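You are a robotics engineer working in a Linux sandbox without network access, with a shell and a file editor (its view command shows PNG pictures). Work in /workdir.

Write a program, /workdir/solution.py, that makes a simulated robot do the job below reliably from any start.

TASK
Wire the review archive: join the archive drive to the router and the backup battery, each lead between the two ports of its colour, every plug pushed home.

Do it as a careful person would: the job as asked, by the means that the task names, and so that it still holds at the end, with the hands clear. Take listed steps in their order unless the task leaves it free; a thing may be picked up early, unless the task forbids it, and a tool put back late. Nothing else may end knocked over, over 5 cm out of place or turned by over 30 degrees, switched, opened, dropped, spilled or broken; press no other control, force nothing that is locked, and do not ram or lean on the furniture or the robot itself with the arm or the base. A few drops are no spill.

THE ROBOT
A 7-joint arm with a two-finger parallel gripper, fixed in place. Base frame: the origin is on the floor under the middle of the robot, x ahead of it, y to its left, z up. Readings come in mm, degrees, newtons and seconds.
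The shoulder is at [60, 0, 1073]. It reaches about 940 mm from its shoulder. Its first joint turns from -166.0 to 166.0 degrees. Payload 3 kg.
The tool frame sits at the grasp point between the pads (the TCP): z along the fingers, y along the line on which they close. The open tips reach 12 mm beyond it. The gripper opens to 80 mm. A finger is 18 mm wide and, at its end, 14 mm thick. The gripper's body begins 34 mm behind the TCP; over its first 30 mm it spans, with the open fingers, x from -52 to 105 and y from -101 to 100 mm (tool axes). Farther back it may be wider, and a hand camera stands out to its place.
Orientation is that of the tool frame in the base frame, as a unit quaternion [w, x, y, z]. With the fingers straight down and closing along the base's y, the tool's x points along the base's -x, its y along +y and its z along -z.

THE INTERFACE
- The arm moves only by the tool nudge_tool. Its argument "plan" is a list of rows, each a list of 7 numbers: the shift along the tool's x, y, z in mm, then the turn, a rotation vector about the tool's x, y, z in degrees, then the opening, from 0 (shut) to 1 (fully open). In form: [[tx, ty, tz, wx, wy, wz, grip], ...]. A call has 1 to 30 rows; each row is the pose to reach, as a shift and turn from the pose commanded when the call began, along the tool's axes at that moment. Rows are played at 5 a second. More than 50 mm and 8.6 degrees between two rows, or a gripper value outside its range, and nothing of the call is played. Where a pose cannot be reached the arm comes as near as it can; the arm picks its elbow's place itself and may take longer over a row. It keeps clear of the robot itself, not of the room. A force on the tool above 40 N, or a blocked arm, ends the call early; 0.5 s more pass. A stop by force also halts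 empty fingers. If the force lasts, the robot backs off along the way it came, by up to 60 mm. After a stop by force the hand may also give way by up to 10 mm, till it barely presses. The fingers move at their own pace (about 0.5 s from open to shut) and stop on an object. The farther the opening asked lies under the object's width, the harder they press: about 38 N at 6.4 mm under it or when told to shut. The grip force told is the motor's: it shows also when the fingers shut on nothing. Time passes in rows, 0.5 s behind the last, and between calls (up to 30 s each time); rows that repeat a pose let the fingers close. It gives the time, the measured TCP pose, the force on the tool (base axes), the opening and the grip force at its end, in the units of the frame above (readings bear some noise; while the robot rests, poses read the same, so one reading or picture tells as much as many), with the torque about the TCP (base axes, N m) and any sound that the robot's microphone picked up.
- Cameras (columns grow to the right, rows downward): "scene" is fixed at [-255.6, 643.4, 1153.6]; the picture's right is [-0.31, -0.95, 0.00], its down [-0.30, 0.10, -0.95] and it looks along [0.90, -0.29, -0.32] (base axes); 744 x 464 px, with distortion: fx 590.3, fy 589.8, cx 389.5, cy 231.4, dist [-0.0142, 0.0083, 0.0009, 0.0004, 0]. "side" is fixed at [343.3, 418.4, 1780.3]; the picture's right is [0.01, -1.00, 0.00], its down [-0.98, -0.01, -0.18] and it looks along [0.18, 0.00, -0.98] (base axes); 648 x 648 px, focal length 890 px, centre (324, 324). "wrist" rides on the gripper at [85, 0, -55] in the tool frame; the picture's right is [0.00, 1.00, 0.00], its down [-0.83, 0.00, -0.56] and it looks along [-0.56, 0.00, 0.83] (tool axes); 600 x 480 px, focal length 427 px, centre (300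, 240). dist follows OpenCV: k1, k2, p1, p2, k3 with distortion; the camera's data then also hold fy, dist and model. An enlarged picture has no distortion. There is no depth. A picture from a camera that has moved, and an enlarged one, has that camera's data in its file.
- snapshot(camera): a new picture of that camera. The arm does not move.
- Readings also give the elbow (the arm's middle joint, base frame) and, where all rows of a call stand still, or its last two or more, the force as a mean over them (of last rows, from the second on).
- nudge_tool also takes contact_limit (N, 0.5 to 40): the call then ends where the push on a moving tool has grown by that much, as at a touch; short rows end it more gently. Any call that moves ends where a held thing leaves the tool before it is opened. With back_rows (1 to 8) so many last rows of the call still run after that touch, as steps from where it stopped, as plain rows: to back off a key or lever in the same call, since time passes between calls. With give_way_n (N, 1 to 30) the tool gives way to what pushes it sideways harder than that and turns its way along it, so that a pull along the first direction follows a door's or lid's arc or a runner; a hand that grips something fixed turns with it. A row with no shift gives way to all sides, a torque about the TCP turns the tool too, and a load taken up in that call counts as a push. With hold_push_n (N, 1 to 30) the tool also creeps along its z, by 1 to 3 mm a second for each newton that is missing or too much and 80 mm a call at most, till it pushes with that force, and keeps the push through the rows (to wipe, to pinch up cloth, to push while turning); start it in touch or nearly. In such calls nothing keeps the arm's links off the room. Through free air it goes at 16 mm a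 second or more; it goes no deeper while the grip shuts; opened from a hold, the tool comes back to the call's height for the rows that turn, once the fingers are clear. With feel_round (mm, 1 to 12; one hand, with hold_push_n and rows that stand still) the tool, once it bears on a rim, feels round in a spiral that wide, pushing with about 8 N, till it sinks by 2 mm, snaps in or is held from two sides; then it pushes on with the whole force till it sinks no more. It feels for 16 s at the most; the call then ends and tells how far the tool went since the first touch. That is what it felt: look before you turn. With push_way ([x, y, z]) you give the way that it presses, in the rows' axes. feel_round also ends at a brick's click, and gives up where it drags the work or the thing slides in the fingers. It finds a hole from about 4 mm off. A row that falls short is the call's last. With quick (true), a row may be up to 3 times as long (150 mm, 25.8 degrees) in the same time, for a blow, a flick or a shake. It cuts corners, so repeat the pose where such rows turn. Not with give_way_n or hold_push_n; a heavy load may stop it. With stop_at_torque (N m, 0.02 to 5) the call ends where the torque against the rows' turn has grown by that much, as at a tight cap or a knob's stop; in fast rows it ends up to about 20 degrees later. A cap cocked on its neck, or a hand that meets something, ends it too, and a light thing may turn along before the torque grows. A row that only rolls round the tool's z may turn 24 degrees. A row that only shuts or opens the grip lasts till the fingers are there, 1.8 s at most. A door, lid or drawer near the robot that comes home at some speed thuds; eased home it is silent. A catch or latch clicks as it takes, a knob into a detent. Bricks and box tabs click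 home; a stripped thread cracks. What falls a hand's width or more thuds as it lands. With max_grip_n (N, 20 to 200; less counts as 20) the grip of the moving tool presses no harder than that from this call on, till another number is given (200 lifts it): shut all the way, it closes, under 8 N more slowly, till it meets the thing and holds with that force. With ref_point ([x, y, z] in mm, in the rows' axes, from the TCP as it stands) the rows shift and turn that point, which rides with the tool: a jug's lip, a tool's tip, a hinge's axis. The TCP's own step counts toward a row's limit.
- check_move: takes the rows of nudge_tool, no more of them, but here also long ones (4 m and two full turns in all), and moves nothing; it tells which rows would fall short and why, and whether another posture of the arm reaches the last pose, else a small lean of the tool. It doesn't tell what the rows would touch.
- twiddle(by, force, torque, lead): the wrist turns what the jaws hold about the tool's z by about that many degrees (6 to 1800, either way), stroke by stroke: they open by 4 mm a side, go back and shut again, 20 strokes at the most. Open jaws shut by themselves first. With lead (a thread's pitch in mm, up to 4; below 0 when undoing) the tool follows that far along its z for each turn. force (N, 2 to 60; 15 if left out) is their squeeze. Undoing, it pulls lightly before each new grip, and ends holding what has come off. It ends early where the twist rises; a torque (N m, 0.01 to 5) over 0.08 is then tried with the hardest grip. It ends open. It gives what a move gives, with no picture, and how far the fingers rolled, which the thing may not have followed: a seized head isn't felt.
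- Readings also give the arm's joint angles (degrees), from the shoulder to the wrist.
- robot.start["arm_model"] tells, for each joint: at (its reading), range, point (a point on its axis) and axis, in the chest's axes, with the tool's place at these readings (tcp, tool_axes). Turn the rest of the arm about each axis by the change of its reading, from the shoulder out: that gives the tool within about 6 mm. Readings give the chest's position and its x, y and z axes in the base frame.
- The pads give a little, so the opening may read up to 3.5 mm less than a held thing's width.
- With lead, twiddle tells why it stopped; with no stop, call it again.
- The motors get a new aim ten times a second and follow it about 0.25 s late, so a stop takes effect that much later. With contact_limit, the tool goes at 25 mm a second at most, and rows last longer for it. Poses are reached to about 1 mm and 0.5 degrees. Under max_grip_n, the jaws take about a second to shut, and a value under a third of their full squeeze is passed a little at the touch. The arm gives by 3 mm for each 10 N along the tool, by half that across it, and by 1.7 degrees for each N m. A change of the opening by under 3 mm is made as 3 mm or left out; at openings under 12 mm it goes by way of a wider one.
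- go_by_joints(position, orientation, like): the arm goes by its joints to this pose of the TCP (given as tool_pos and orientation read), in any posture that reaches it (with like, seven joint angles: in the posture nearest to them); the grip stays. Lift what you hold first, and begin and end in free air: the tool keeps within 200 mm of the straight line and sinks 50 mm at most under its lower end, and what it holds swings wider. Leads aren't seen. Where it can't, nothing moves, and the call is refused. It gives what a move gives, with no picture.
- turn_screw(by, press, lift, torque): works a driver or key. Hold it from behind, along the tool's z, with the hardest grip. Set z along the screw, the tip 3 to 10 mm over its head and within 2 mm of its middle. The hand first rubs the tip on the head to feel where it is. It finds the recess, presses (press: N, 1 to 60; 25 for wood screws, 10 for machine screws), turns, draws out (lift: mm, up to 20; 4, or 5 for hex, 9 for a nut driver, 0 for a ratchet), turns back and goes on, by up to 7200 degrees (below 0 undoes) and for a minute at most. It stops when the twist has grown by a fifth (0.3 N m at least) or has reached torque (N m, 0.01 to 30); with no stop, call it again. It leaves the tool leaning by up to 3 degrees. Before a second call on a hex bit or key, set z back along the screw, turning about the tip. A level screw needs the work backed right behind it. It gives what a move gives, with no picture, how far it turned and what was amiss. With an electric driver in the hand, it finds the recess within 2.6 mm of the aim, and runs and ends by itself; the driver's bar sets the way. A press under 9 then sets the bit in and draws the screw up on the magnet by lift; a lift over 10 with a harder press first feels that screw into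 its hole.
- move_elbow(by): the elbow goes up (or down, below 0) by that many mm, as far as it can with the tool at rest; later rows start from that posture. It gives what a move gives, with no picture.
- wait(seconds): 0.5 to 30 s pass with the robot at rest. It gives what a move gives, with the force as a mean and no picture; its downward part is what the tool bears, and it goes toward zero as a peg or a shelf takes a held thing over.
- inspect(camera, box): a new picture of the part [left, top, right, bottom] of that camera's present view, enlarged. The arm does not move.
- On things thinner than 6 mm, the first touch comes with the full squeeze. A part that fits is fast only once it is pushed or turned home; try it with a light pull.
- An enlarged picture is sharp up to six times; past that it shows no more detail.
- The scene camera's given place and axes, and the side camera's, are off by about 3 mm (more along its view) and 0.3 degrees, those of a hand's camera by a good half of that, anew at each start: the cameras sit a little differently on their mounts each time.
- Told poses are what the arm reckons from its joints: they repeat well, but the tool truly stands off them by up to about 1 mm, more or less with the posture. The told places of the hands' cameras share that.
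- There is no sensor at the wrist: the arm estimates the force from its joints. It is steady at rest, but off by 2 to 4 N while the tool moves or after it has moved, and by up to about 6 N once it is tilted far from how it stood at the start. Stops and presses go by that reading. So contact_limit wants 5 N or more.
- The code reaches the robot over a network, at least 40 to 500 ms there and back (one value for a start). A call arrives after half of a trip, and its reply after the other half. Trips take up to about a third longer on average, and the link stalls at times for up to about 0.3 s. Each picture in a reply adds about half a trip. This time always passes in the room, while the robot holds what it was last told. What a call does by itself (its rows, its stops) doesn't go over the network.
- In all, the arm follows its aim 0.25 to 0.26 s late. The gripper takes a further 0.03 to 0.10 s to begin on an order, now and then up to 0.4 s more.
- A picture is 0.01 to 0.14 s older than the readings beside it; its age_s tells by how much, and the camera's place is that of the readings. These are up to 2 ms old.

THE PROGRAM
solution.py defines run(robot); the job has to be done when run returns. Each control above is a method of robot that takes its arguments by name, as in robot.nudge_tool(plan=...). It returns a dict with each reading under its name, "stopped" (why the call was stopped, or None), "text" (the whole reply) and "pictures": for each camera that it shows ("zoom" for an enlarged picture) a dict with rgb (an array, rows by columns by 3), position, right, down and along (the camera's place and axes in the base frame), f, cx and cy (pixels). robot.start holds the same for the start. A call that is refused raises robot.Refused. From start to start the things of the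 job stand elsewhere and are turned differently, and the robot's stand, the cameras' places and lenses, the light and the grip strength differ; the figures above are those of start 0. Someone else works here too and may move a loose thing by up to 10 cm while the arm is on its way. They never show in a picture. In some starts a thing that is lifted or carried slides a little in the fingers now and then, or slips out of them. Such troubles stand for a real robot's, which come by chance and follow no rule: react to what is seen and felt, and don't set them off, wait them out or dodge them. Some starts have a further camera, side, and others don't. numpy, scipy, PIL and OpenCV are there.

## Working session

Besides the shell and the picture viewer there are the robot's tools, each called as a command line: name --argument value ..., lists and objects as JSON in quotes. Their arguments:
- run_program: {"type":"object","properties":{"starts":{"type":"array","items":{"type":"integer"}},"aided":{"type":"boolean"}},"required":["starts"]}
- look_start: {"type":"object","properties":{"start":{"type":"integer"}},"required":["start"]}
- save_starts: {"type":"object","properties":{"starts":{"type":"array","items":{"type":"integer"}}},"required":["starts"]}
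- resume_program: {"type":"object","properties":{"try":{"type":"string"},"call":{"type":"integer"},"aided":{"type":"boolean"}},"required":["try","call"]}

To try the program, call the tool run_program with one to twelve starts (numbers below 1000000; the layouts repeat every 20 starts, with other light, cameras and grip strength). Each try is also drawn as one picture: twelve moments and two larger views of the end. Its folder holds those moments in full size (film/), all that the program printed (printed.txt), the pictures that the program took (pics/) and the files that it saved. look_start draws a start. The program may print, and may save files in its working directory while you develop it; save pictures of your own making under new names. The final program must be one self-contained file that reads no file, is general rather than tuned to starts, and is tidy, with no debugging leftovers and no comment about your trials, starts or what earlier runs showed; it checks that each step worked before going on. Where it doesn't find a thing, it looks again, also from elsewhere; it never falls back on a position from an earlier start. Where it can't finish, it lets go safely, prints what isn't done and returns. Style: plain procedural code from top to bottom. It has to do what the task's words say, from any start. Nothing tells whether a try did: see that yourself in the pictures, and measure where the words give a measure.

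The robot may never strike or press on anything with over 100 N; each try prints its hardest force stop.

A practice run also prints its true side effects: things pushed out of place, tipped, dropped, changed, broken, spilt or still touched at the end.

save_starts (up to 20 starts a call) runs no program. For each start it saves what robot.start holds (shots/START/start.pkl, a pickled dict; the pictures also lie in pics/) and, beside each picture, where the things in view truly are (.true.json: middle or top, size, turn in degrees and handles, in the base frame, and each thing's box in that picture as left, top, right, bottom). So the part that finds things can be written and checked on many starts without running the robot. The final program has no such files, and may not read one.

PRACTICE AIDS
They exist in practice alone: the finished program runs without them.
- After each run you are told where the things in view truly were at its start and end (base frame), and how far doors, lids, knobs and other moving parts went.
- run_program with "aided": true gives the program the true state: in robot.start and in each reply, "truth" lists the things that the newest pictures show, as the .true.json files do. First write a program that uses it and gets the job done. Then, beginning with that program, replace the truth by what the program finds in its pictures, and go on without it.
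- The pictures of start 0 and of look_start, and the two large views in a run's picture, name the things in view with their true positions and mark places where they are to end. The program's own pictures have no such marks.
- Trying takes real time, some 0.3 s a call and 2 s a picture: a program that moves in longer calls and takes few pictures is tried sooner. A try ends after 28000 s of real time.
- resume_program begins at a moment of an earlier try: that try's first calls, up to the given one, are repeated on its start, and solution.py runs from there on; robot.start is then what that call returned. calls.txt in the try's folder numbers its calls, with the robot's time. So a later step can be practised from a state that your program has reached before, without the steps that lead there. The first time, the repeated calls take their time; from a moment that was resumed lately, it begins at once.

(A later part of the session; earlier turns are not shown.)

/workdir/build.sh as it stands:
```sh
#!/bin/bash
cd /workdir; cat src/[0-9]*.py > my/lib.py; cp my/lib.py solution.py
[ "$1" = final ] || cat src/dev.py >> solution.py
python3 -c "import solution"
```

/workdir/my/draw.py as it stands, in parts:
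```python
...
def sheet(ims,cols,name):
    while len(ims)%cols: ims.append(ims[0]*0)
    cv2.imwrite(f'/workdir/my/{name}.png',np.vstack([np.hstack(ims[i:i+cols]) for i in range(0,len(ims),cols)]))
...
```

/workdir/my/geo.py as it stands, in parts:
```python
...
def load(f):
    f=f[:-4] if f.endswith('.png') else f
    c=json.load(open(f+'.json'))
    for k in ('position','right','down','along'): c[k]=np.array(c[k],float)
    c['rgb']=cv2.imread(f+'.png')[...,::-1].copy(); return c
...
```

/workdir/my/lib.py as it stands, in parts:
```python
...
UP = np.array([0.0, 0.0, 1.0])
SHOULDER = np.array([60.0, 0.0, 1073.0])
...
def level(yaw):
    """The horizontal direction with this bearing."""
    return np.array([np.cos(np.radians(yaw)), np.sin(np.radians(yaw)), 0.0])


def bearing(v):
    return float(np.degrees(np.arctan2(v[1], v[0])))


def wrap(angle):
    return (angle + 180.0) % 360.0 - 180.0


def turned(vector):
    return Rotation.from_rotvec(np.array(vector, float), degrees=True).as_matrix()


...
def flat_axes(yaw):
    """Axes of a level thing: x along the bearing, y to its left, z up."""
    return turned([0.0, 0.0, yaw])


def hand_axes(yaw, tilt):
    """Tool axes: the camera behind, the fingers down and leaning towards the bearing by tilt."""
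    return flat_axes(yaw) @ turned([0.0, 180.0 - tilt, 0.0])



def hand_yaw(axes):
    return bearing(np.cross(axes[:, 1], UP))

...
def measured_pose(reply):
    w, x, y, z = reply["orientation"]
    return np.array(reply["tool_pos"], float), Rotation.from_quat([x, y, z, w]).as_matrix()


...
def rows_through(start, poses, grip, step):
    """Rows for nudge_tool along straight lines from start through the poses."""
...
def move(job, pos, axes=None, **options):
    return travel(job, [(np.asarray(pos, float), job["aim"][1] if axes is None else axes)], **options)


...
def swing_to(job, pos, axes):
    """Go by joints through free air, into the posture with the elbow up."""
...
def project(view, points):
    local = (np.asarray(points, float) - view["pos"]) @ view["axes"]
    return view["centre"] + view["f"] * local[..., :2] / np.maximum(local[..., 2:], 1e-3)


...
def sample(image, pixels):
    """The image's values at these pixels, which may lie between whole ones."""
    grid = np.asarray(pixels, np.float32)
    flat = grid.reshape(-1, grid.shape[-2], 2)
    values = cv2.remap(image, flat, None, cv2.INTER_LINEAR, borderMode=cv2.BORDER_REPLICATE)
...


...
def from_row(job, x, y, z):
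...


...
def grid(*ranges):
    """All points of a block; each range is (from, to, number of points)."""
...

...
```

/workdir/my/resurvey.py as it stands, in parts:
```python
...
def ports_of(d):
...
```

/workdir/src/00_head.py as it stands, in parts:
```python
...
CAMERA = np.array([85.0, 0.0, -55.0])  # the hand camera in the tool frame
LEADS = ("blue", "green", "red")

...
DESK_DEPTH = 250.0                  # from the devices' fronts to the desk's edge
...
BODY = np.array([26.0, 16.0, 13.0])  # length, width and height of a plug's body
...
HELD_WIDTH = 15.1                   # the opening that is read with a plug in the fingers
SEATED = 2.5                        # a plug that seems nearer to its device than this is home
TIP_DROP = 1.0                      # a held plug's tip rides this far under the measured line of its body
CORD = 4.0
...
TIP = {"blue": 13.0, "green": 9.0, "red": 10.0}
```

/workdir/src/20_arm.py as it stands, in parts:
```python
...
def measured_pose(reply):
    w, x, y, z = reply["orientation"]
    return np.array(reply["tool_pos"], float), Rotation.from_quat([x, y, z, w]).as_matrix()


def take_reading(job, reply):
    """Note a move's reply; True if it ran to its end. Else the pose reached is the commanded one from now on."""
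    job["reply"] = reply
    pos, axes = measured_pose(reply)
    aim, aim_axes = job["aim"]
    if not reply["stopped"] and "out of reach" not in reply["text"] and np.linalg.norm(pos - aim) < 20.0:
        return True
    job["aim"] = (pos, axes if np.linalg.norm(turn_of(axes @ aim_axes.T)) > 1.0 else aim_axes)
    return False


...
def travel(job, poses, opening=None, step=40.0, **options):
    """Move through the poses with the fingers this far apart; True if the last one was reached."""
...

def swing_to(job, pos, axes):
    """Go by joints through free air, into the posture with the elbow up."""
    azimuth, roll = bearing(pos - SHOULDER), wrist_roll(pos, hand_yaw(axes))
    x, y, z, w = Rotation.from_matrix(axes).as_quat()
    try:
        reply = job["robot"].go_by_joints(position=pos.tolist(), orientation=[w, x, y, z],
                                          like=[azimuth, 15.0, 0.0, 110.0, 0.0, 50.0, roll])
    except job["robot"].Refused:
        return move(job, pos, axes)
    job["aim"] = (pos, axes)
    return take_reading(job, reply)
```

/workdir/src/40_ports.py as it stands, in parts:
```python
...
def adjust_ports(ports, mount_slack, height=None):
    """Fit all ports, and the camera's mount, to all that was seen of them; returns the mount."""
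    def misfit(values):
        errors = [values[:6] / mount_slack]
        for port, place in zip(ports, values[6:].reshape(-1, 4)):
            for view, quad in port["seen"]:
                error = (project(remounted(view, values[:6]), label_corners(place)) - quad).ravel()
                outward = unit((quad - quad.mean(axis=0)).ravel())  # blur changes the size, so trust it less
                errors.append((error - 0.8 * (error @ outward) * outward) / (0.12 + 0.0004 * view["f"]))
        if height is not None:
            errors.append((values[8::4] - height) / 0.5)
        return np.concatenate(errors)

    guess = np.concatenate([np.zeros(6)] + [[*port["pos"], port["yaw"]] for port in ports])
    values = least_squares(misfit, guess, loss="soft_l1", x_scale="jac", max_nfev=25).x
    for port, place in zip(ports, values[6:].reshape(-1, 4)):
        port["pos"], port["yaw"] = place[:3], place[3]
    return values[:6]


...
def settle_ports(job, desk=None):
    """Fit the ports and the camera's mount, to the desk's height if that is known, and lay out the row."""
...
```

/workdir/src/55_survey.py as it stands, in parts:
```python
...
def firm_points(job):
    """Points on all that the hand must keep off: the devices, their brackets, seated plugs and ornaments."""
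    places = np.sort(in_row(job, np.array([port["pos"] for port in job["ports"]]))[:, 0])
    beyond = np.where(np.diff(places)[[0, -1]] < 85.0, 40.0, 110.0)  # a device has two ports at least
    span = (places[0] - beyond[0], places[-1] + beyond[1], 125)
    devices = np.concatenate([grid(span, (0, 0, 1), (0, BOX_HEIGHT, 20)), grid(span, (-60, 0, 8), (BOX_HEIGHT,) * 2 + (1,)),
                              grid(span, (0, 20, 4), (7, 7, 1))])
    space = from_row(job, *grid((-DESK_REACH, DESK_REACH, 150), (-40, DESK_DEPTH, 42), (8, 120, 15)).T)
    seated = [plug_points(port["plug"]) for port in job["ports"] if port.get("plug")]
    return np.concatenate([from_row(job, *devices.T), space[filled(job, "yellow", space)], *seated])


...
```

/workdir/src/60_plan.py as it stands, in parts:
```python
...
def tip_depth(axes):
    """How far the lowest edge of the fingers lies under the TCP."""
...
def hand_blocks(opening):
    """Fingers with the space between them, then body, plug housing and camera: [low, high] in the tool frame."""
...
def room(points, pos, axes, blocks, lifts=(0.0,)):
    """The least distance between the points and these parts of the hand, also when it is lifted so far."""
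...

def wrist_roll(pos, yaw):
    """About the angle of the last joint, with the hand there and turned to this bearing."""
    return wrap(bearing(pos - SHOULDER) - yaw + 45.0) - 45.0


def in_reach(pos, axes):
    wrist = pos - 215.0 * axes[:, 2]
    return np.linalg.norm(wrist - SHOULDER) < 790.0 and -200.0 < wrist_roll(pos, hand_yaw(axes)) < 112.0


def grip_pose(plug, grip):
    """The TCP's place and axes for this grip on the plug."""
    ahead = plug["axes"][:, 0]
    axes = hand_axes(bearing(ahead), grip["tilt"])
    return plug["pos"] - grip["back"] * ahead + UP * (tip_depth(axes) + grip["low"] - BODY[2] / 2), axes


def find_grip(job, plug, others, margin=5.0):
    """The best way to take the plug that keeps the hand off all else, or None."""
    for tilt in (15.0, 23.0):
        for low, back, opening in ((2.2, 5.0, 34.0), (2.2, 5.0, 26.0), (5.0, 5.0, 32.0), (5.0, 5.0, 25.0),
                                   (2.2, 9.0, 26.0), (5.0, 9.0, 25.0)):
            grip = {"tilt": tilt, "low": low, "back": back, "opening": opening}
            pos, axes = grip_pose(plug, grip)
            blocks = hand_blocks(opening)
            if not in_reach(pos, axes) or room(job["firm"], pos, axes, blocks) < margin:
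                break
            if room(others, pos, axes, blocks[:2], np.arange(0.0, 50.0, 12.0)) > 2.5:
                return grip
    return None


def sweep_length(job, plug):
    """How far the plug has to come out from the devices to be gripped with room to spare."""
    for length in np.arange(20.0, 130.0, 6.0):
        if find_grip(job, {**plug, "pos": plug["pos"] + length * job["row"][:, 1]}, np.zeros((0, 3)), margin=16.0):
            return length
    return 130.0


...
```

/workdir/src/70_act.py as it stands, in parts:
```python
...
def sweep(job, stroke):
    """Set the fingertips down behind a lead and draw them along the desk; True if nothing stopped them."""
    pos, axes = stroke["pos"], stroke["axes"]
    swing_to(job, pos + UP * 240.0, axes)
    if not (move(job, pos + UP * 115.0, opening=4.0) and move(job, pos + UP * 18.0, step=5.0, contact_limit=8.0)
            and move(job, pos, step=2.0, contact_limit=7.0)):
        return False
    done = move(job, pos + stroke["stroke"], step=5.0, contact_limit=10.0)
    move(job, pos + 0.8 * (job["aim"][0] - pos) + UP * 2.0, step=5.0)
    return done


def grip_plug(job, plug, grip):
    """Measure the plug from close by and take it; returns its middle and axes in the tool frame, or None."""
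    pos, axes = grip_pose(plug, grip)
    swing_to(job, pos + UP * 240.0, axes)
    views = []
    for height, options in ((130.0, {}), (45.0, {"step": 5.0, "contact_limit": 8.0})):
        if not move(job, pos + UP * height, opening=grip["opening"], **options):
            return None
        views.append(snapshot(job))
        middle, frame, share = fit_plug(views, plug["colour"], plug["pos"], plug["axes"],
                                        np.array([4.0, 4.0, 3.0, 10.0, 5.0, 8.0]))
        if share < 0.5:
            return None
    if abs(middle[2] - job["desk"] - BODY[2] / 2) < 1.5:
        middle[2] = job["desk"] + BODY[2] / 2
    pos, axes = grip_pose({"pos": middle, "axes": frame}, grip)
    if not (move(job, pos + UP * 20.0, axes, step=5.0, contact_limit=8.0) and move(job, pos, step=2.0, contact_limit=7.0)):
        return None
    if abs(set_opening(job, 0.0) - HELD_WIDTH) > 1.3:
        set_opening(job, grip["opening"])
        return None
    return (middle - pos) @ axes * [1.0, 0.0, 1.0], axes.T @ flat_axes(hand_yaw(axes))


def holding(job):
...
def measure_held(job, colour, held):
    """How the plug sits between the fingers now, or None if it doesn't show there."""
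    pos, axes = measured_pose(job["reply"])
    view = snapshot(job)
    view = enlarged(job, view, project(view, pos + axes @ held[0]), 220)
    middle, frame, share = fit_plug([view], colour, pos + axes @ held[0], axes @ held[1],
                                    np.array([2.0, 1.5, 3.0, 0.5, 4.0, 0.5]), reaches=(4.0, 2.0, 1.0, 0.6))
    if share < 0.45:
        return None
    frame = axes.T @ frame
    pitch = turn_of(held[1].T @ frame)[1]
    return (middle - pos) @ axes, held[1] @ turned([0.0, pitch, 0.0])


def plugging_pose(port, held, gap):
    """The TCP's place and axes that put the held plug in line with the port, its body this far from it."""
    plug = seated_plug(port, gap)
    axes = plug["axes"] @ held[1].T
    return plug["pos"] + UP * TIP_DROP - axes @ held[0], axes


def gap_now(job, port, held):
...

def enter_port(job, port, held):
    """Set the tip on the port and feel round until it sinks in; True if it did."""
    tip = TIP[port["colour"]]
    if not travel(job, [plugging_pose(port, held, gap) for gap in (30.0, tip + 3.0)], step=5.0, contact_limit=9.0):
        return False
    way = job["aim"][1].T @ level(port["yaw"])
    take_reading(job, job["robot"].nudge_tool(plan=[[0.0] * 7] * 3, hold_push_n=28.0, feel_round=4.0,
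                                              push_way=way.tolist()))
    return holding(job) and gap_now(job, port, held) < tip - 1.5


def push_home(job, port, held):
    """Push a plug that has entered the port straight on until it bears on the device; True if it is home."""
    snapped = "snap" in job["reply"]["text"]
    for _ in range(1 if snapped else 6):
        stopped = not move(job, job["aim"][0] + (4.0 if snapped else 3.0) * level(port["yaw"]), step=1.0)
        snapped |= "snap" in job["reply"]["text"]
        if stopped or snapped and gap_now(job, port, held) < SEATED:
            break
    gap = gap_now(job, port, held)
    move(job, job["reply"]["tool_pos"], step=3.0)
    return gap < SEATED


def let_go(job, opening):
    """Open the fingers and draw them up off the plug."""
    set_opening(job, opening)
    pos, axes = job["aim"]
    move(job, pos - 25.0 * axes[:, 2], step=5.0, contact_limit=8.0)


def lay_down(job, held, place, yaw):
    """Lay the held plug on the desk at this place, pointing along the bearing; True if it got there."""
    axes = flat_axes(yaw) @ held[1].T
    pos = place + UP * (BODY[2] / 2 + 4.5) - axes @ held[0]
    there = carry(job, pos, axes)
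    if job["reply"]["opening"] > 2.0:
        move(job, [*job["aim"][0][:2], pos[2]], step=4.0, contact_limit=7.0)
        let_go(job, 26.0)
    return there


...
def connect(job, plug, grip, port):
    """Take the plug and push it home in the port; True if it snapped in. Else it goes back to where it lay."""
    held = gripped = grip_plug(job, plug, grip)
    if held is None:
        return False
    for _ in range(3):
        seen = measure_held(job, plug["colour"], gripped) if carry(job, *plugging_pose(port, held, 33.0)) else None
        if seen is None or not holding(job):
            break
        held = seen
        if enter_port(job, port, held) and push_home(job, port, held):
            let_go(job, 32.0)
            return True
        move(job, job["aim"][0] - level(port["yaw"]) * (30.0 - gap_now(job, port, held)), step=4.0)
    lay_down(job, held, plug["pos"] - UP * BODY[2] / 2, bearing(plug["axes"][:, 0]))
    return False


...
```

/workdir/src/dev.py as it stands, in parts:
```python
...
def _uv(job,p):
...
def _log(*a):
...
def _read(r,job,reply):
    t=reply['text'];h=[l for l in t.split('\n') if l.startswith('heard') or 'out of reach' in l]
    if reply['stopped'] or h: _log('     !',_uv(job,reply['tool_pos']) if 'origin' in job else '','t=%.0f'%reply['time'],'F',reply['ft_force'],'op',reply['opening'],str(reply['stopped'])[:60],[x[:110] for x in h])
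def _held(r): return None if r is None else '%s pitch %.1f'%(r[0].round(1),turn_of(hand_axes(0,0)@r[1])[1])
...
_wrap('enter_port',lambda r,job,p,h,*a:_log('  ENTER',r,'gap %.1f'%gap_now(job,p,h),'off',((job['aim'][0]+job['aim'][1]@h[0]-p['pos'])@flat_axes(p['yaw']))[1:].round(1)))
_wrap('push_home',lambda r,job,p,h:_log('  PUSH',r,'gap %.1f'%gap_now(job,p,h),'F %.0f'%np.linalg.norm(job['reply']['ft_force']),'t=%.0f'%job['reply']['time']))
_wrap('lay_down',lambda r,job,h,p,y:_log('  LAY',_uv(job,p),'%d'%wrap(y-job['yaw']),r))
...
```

View /workdir/my/m.png

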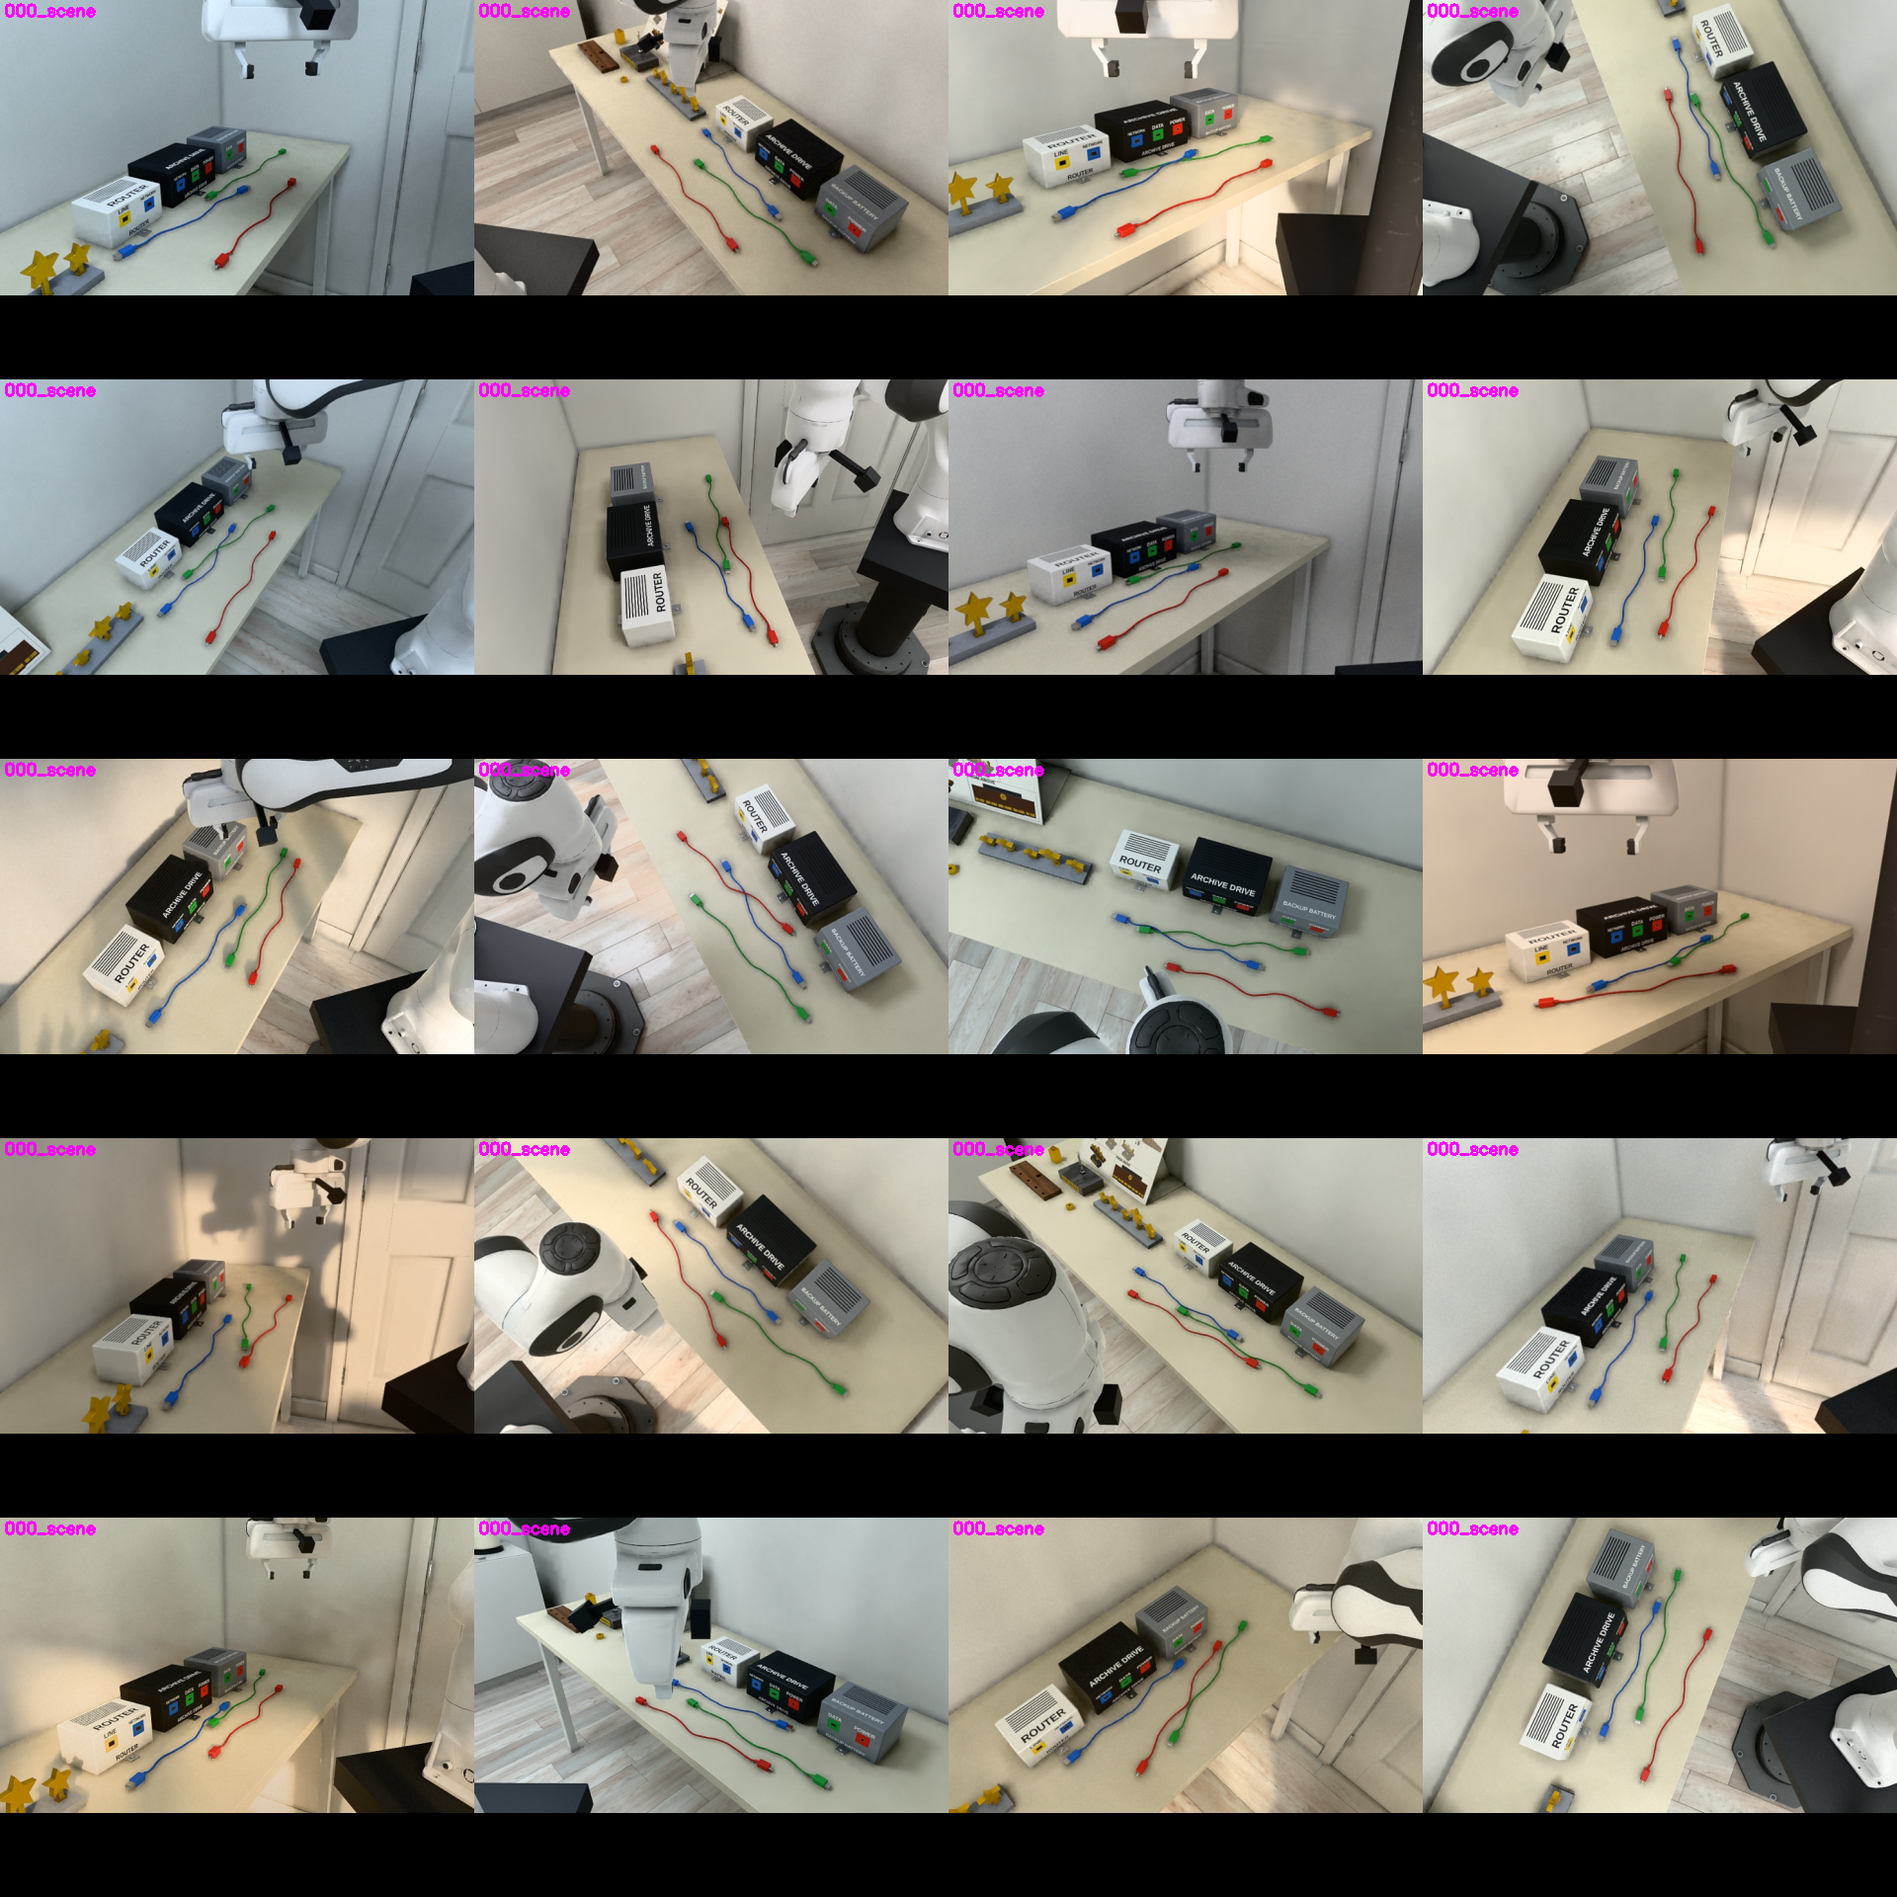

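```bash
cd /workdir && cat > my/wall.py <<'EOF'
import sys; sys.path.insert(0,'/workdir/my')
from draw import *
ims=[]
for f in ['runs/016_start11/map02.pkl','runs/015_start0/map02.pkl','runs/016_start7/map02.pkl','runs/016_start9/map02.pkl']:
    job=pickle.load(open(f,'rb'));s=0.6
    x,y=np.meshgrid(np.arange(750,-750,-1/s),np.arange(-300,330,1/s));P=from_row(job,x,y,0.0)
    v=job['views'][1]; im=sample(v['rgb'],project(v,P))[...,::-1].copy()
    for u in range(-700,701,100): cv2.line(im,(int((u+750)*s),0),(int((u+750)*s),12),(255,0,255)); cv2.putText(im,str(u),(int((u+750)*s)-12,25),0,0.4,(255,0,255))
    for u in range(-200,301,100): cv2.putText(im,'-%d'%u,(0,int((u+300)*s)+4),0,0.4,(255,0,255))
    ims.append(im)
sheet(ims,2,'m')
EOF
python3 my/wall.py
cat > src/x_probe.py <<'EOF'

def run(robot):
    job=_pk.load(open('/workdir/runs/016_start11/map02.pkl','rb'));job.update({'robot':robot,'reply':robot.start,'aim':measured_pose(robot.start),'grip':0.05})
    def J(): return [l for l in job['reply']['text'].split('\n') if l.startswith(('joint angles','elbow'))]
    for u,v in ((-300,160),(-72,160),(70,215),(250,120)):
      pos=from_row(job,-u,v,250.0)
      for roll in (115,128,140):
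        yaw=bearing(pos-SHOULDER)-roll
        ok=swing_to(job,pos,hand_axes(yaw+roll-90,15)); j0=J()
        axes=hand_axes(yaw,15)
        ok2=move(job,pos,axes)
        c=robot.check_move(plan=rows_through(job['aim'],[(pos-UP*234,axes)],0.05,40).tolist())
        _log(u,v,roll,ok,j0[0],ok2,J(),'|',c['text'][:120].replace('\n',' '))
EOF
cat my/lib.py src/dev.py src/x_probe.py > solution.py
```

```text
(no output)
```

run_program --starts '[11]'

```text
start 11: the program ran to its end; ended at 56 s after 36 calls; force stops 0; side effects: none; picture: runs/021_start11/film.png
truly, at the start (base frame, mm): blue lead middle [320.0, 439.0, 743.0]; blue plug middle [189.0, 551.0, 746.0], turned 48.0 degrees; blue plug middle [458.0, 336.0, 746.0], turned -128.0 degrees; green lead middle [480.0, 312.0, 743.0]; green plug middle [314.0, 406.0, 746.0], turned 59.0 degrees; green plug middle [647.0, 220.0, 746.0], turned -119.0 degrees; red lead middle [201.0, 457.0, 743.0]; red plug middle [117.0, 629.0, 746.0], turned 20.0 degrees; red plug middle [288.0, 287.0, 746.0], turned -154.0 degrees; medium star middle [115.0, 747.0, 779.0], turned -45.0 degrees; large star middle [71.0, 791.0, 790.0], turned -45.0 degrees
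truly, at the end (base frame, mm): blue lead middle [320.0, 439.0, 743.0]; blue plug middle [189.0, 551.0, 746.0], turned 48.0 degrees; blue plug middle [458.0, 336.0, 746.0], turned -128.0 degrees; green lead middle [480.0, 312.0, 743.0]; green plug middle [314.0, 406.0, 746.0], turned 59.0 degrees; green plug middle [647.0, 220.0, 746.0], turned -119.0 degrees; red lead middle [201.0, 457.0, 743.0]; red plug middle [117.0, 629.0, 746.0], turned 20.0 degrees; red plug middle [288.0, 287.0, 746.0], turned -154.0 degrees
```

```bash
cd /workdir && cat runs/021_start11/log.txt | cut -c1-420
```

```text
-300 160 115 True joint angles: [94.3, 14.8, -1.1, 111.6, -18.0, 56.2, 104.2] True ['joint angles: [120.6, 20.1, -30.2, 106.3, -3.6, 63.0, 118.4]', 'elbow: [6.1, 172.2, 1345.0]'] | every row is in reach
     ! (-300,160,251) t=7 F [0.4, 0.1, 0.3] op 4.8 None ["out of reach, approached as far as the arm can: row 5 (row 5: the arm would meet the robot's body; short by 0."]
-300 160 128 True joint angles: [94.5, 14.6, -1.2, 111.9, -18.0, 55.7, 104.0] False ['joint angles: [134.1, 25.4, -46.3, 104.7, 6.0, 65.5, 118.6]', 'elbow: [-26.9, 175.9, 1334.0]'] | would fall short: row 1, 2, 3, 4, 5, 6 (row 1: the arm would meet the robot's body; short by 32.0 mm and 1.0 degrees; an
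     ! (-300,160,250) t=11 F [0.4, 0.2, 0.6] op 4.8 None ["out of reach, approached as far as the arm can: row 5 (row 5: the arm would meet the robot's body; short by 0."]
-300 160 140 True joint angles: [94.0, 14.6, -0.8, 112.0, -17.9, 55.7, 104.0] False ['joint angles: [134.9, 25.6, -47.3, 104.9, 6.6, 65.1, 118.6]', 'elbow: [-28.9, 174.9, 1333.9]'] | would fall short: row 1, 2, 3, 4, 5, 6 (row 1: the arm would meet the robot's body; short by 37.0 mm and 3.0 degrees; an
-72 160 115 True joint angles: [54.2, -6.6, 19.4, 139.0, -17.0, 49.3, 105.4] True ['joint angles: [-1.5, -12.6, 73.9, 134.5, -1.2, 56.0, 117.7]', 'elbow: [16.0, 80.0, 1385.9]'] | every row is in reach
-72 160 128 True joint angles: [52.2, -6.6, 21.3, 139.0, -16.7, 49.3, 105.2] True ['joint angles: [-14.7, -26.2, 84.5, 131.7, 16.1, 61.4, 116.6]', 'elbow: [-47.9, 113.1, 1360.2]'] | every row is in reach
     ! (-72,160,250) t=27 F [0.2, -0.3, 1.2] op 4.8 None ["out of reach, approached as far as the arm can: row 7 (row 7: the arm would meet the robot's body; short by 0."]
-72 160 140 True joint angles: [53.6, -6.6, 19.9, 138.9, -16.9, 49.3, 105.2] False ['joint angles: [-15.4, -26.5, 85.0, 131.3, 16.4, 62.2, 118.8]', 'elbow: [-47.9, 115.1, 1359.1]'] | would fall short: row 1, 2, 3, 4, 5, 6 (row 1: the arm would meet the robot's body; short by 35.0 mm and 1.0 degrees; an
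70 215 115 True joint angles: [16.0, -30.7, 44.1, 155.8, 7.8, 48.0, 87.3] True ['joint angles: [8.7, -29.3, 49.8, 151.2, 10.3, 55.7, 109.2]', 'elbow: [-56.0, 46.1, 1375.2]'] | every row is in reach
70 215 128 True joint angles: [16.0, -30.5, 44.0, 155.6, 7.9, 48.4, 87.2] True ['joint angles: [0.7, -31.6, 56.5, 148.8, 15.9, 60.2, 116.8]', 'elbow: [-68.0, 67.0, 1366.0]'] | every row is in reach
     ! (70,214,250) t=36 F [0.0, -0.2, 1.2] op 4.8 None ["out of reach, approached as far as the arm can: row 7 (row 7: the arm would meet the robot's body; short by 0."]
70 215 140 True joint angles: [19.5, -29.0, 40.2, 155.6, 4.4, 48.2, 89.6] False ['joint angles: [-3.9, -33.9, 60.3, 147.7, 19.7, 62.7, 118.8]', 'elbow: [-77.1, 81.1, 1358.0]'] | would fall short: row 1, 2, 3, 4, 5, 6 (row 1: the arm would meet the robot's body; short by 35.0 mm and 1.0 degrees; an
250 120 115 True joint angles: [8.8, -4.1, 25.0, 135.9, -17.4, 50.3, 105.4] True ['joint angles: [-58.9, -49.3, 85.1, 129.4, 37.9, 67.2, 88.2]', 'elbow: [9.0, 244.0, 1284.1]'] | every row is in reach
250 120 128 True joint angles: [7.4, -4.2, 26.3, 136.2, -17.0, 49.7, 105.1] True ['joint angles: [-64.2, -67.6, 82.1, 125.3, 52.3, 83.2, 90.6]', 'elbow: [8.1, 295.1, 1204.0]'] | every row is in reach
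250 120 140 True joint angles: [7.7, -4.2, 26.0, 136.2, -17.2, 49.9, 105.2] True ['joint angles: [-66.4, -69.0, 81.9, 123.3, 53.3, 87.5, 101.1]', 'elbow: [18.0, 298.9, 1197.0]'] | every row is in reach
```

View /workdir/my/m.png

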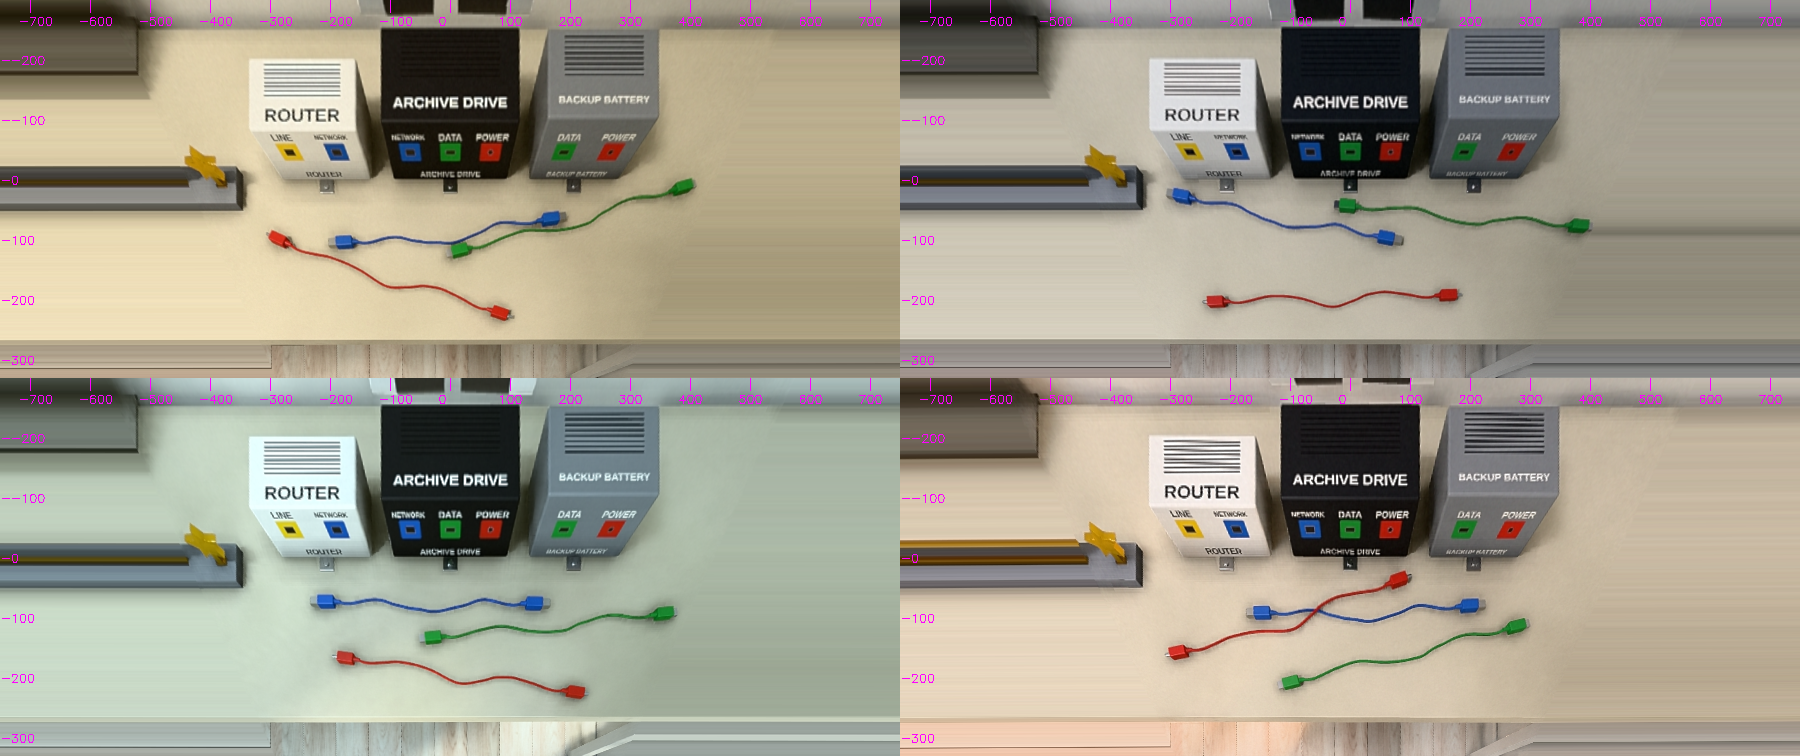

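```bash
cd /workdir && python3 - <<'EOF'
def sub(f,a,b,cnt=1):
    s=open(f).read(); assert a in s,(f,a); open(f,'w').write(s.replace(a,b) if cnt==0 else s.replace(a,b,cnt))
def between(f,a,b,new):
    s=open(f).read(); i=s.index(a); j=s.index(b,i); open(f,'w').write(s[:i]+new+s[j:])
between('src/70_act.py','def enter_port','def let_go','''def enter_port(job, port, held):
    """Set the tip on the port and feel round until it sinks in; True if it did."""
    tip = TIP[port["colour"]]
    if not travel(job, [plugging_pose(port, held, gap) for gap in (30.0, tip + 3.0)], step=5.0, contact_limit=9.0):
        return False
    axes = job["aim"][1]
    take_reading(job, job["robot"].nudge_tool(plan=[[0.0] * 7] * 3, hold_push_n=12.0, feel_round=4.0,
                                              push_way=(axes.T @ level(port["yaw"])).tolist()))
    job["aim"] = (np.array(job["reply"]["tool_pos"]), axes)
    return holding(job) and gap_now(job, port, held) < tip - 1.2


def heard(job, sound):
    return any(line.startswith("heard") and sound in line for line in job["reply"]["text"].splitlines())


def ease(job):
    """Give way to the force on the tool until little is left."""
    for _ in range(4):
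        force = np.array(job["reply"]["ft_force"])
        if np.linalg.norm(force) > 6.0:
            move(job, job["aim"][0] + GIVE * force)
    job["aim"] = (np.array(job["reply"]["tool_pos"]), job["aim"][1])


def push_home(job, port):
    """Push on a plug that has entered its port, giving way sideways so that it can't wedge; True if it snaps."""
    way = level(port["yaw"])
    snapped = heard(job, "snap")
    for stride in [1.5] * 24:
        if snapped or (port["pos"] - job["reply"]["tool_pos"]) @ way < FINGER_LEAD:
            break
        if job["reply"]["stopped"] and "passed its limit" in job["reply"]["stopped"]:
            stride = 13.0
        force = np.array(job["reply"]["ft_force"])
        move(job, job["aim"][0] + stride * (way + 0.2 * UP) + 0.5 * GIVE * (force - (force @ way) * way))
        snapped = heard(job, "snap")
        if stride > 1.5:
            break
    ease(job)
    return snapped


''')
sub('src/70_act.py','if enter_port(job, port, held) and push_home(job, port, held):','if enter_port(job, port, held) and push_home(job, port):')
sub('src/70_act.py','plugging_pose(port, held, 33.0)','plugging_pose(port, held, 22.0)')
sub('src/70_act.py','''    if not travel(job, [plugging_pose(port, held, gap) for gap in (30.0, tip + 3.0)]''','''    if not travel(job, [plugging_pose(port, held, gap) for gap in (24.0, tip + 3.0)]''')
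sub('src/70_act.py','np.array([2.0, 1.5, 3.0, 0.5, 4.0, 0.5])','np.array([2.0, 1.5, 1.5, 0.5, 0.8, 0.5])')
sub('src/70_act.py','np.array([4.0, 4.0, 3.0, 10.0, 5.0, 8.0])','np.array([4.0, 4.0, 0.6, 3.0, 1.0, 8.0])')
sub('src/70_act.py','''plug["pos"] + UP * TIP_DROP - axes''','''plug["pos"] + UP * TIP_DROP - axes''')
sub('src/00_head.py','SEATED = 2.5                        # a plug that seems nearer to its device than this is home\n','')
sub('src/00_head.py','TIP_DROP = 1.0 ','TIP_DROP = 0.6 ')
sub('src/00_head.py','LEADS = (','''ROLLS = (-190.0, 105.0)             # how far the wrist is turned at the most
FINGER_LEAD = 13.0                  # how far the leaning hand stands out ahead of the TCP
GIVE = 0.24                         # mm by which the arm gives to each newton
LEADS = (''')
between('src/20_arm.py','def swing_to','    x, y, z, w','''def swing_to(job, pos, axes):
    """Go by joints through free air, into the posture with the elbow up; True if the pose was reached."""
    azimuth, wanted = bearing(pos - SHOULDER), wrist_roll(pos, hand_yaw(axes))
    roll = np.clip(wanted, ROLLS[0] + 15.0, ROLLS[1] - 15.0)
    easy = turned(UP * (wanted - roll)) @ axes
''')
between('src/20_arm.py','    x, y, z, w = Rotation.from_matrix(axes)','take_reading(job, reply)\n\n' if False else '    return take_reading(job, reply)','''    x, y, z, w = Rotation.from_matrix(easy).as_quat()
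    try:
        reply = job["robot"].go_by_joints(position=pos.tolist(), orientation=[w, x, y, z],
                                          like=[azimuth, 15.0, 0.0, 110.0, 0.0, 50.0, float(roll)])
    except job["robot"].Refused:
        return move(job, pos, axes)
    job["aim"] = (pos, easy)
''')
sub('src/20_arm.py','''    job["aim"] = (pos, easy)
    return take_reading(job, reply)''','''    job["aim"] = (pos, easy)
    return take_reading(job, reply) and (roll == wanted or move(job, pos, axes))''')
between('src/60_plan.py','def wrist_roll','def sweep_length','''def wrist_roll(pos, yaw):
    """About the angle of the last joint, with the hand there and turned to this bearing."""
    return wrap(bearing(pos - SHOULDER) - yaw - np.mean(ROLLS)) + np.mean(ROLLS)


def skew(pos, yaw):
    """How much further than to this bearing the hand has to be turned there, for the wrist's sake."""
    return wrist_roll(pos, yaw) - np.clip(wrist_roll(pos, yaw), *ROLLS)


def in_reach(pos, axes):
    wrist = pos - 215.0 * axes[:, 2]
    return np.linalg.norm(wrist - SHOULDER) < 790.0 and abs(skew(pos, hand_yaw(axes))) < 3.0


def grip_pose(plug, grip):
    """The TCP's place and axes for this grip on the plug. Fingers set askew turn the plug as they shut."""
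    yaw = bearing(plug["axes"][:, 0])
    axes = hand_axes(yaw + skew(plug["pos"], yaw), grip["tilt"])
    return plug["pos"] - grip["back"] * level(yaw) + UP * (tip_depth(axes) + grip["low"] - BODY[2] / 2), axes


def find_grip(job, plug, others, margin=5.0):
    """The best way to take the plug that keeps the hand off all else, or None."""
    wider = 0.3 * abs(skew(plug["pos"], bearing(plug["axes"][:, 0])))
    for tilt in (15.0, 23.0):
        for low, back, opening in ((2.2, 6.0, 34.0), (2.2, 6.0, 26.0), (5.0, 6.0, 32.0), (5.0, 6.0, 25.0),
                                   (2.2, 9.0, 26.0), (5.0, 9.0, 25.0)):
            grip = {"tilt": tilt, "low": low, "back": back, "opening": opening + wider}
            pos, axes = grip_pose(plug, grip)
            blocks = hand_blocks(grip["opening"])
            if not in_reach(pos, axes) or room(job["firm"], pos, axes, blocks) < margin:
                break
            if room(others, pos, axes, blocks[:2], np.arange(0.0, 50.0, 12.0)) > 2.5:
                return grip
    return None


''')
sub('src/70_act.py','''    return (middle - pos) @ axes * [1.0, 0.0, 1.0], axes.T @ flat_axes(hand_yaw(axes))''','''    frame = axes.T @ flat_axes(hand_yaw(axes))
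    return frame @ [grip["back"], 0.0, middle[2] - pos[2]], frame''')
sub('src/70_act.py','''    axes = flat_axes(yaw) @ held[1].T
    pos = place''','''    axes = flat_axes(yaw + skew(place, yaw)) @ held[1].T
    pos = place''')
sub('src/55_survey.py','''                              grid(span, (0, 20, 4), (7, 7, 1))])''','''                              grid(span, (0, 20, 4), (7, 7, 1)),
                              grid((-WALLS, WALLS, 2), (-60, DESK_DEPTH + 60, 38), (0, 160, 17))])''')
sub('src/55_survey.py','the devices, their brackets, seated plugs and ornaments','devices, brackets, walls, seated plugs and ornaments')
sub('src/00_head.py','ARCH = ','WALLS = 560.0                       # how far along the desk the hand may go\nARCH = ')
sub('src/40_ports.py','''            errors.append((values[8::4] - height) / 0.5)''','''            errors.append(np.repeat(values[8::4] - height, 9) / 1.5)''')
sub('src/40_ports.py','max_nfev=25','max_nfev=60')
sub('src/dev.py',"lambda r,job,p,h:_log('  PUSH',r,'gap %.1f'%gap_now(job,p,h),","lambda r,job,p:_log('  PUSH',r,_uv(job,job['aim'][0]),")
sub('src/dev.py',"if reply['stopped'] or h:","if (reply['stopped'] and 'it sank' not in reply['stopped']) or h:")
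EOF
./build.sh; sed -n '/^def swing_to/,$p' src/20_arm.py; cat > /tmp/t.py <<'EOF'
import sys; sys.path.insert(0,'/workdir/my')
from resurvey import *
import time
ports=ports_of('runs/016_start3'); job={'ports':ports}
for desk in (None,738.9):
    t=time.time();settle_ports(job,desk); print(job['mount'],job['desk'],job['yaw'],time.time()-t,[round(p['pos'][2],1) for p in ports])
EOF
python3 /tmp/t.py
```

```text
def swing_to(job, pos, axes):
    """Go by joints through free air, into the posture with the elbow up; True if the pose was reached."""
    azimuth, wanted = bearing(pos - SHOULDER), wrist_roll(pos, hand_yaw(axes))
    roll = np.clip(wanted, ROLLS[0] + 15.0, ROLLS[1] - 15.0)
    easy = turned(UP * (wanted - roll)) @ axes
    x, y, z, w = Rotation.from_matrix(easy).as_quat()
    try:
        reply = job["robot"].go_by_joints(position=pos.tolist(), orientation=[w, x, y, z],
                                          like=[azimuth, 15.0, 0.0, 110.0, 0.0, 50.0, float(roll)])
    except job["robot"].Refused:
        return move(job, pos, axes)
    job["aim"] = (pos, easy)
    return take_reading(job, reply) and (roll == wanted or move(job, pos, axes))

[-1.16  4.38 -4.3   0.2   0.22 -0.2 ] 743.1697566539677 45.06039609249058 0.7461121082305908 [790.6, 791.3, 791.2, 791.2, 791.4, 790.8, 791.7]
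[-1.09  0.82 -1.54  0.12  0.21 -0.2 ] 738.9 45.06960359333535 0.8128762245178223 [786.5, 787.0, 787.0, 787.0, 787.2, 786.7, 787.4]
```

```bash
cd /workdir && python3 - <<'EOF'
def sub(f,a,b,cnt=1):
    s=open(f).read(); assert a in s,(f,a); open(f,'w').write(s.replace(a,b,cnt))
sub('src/70_act.py','''    swing_to(job, pos + UP * 240.0, axes)
    if not (move(job, pos + UP * 115.0, opening=4.0) and move(job, pos + UP * 18.0, step=5.0, contact_limit=8.0)
''','''    if not (swing_to(job, pos + UP * 240.0, axes) and move(job, pos + UP * 115.0, opening=4.0)
            and move(job, pos + UP * 18.0, step=5.0, contact_limit=8.0)
''')
sub('src/70_act.py','''    swing_to(job, pos + UP * 240.0, axes)
    views = []''','''    if not swing_to(job, pos + UP * 240.0, axes):
        return None
    views = []''')
EOF
./build.sh; cat > my/check.py <<'EOF'
# reads the pasted reply? no: uses final film-independent check from the last map only
EOF
rm my/check.py
```

```text
(no output)
```

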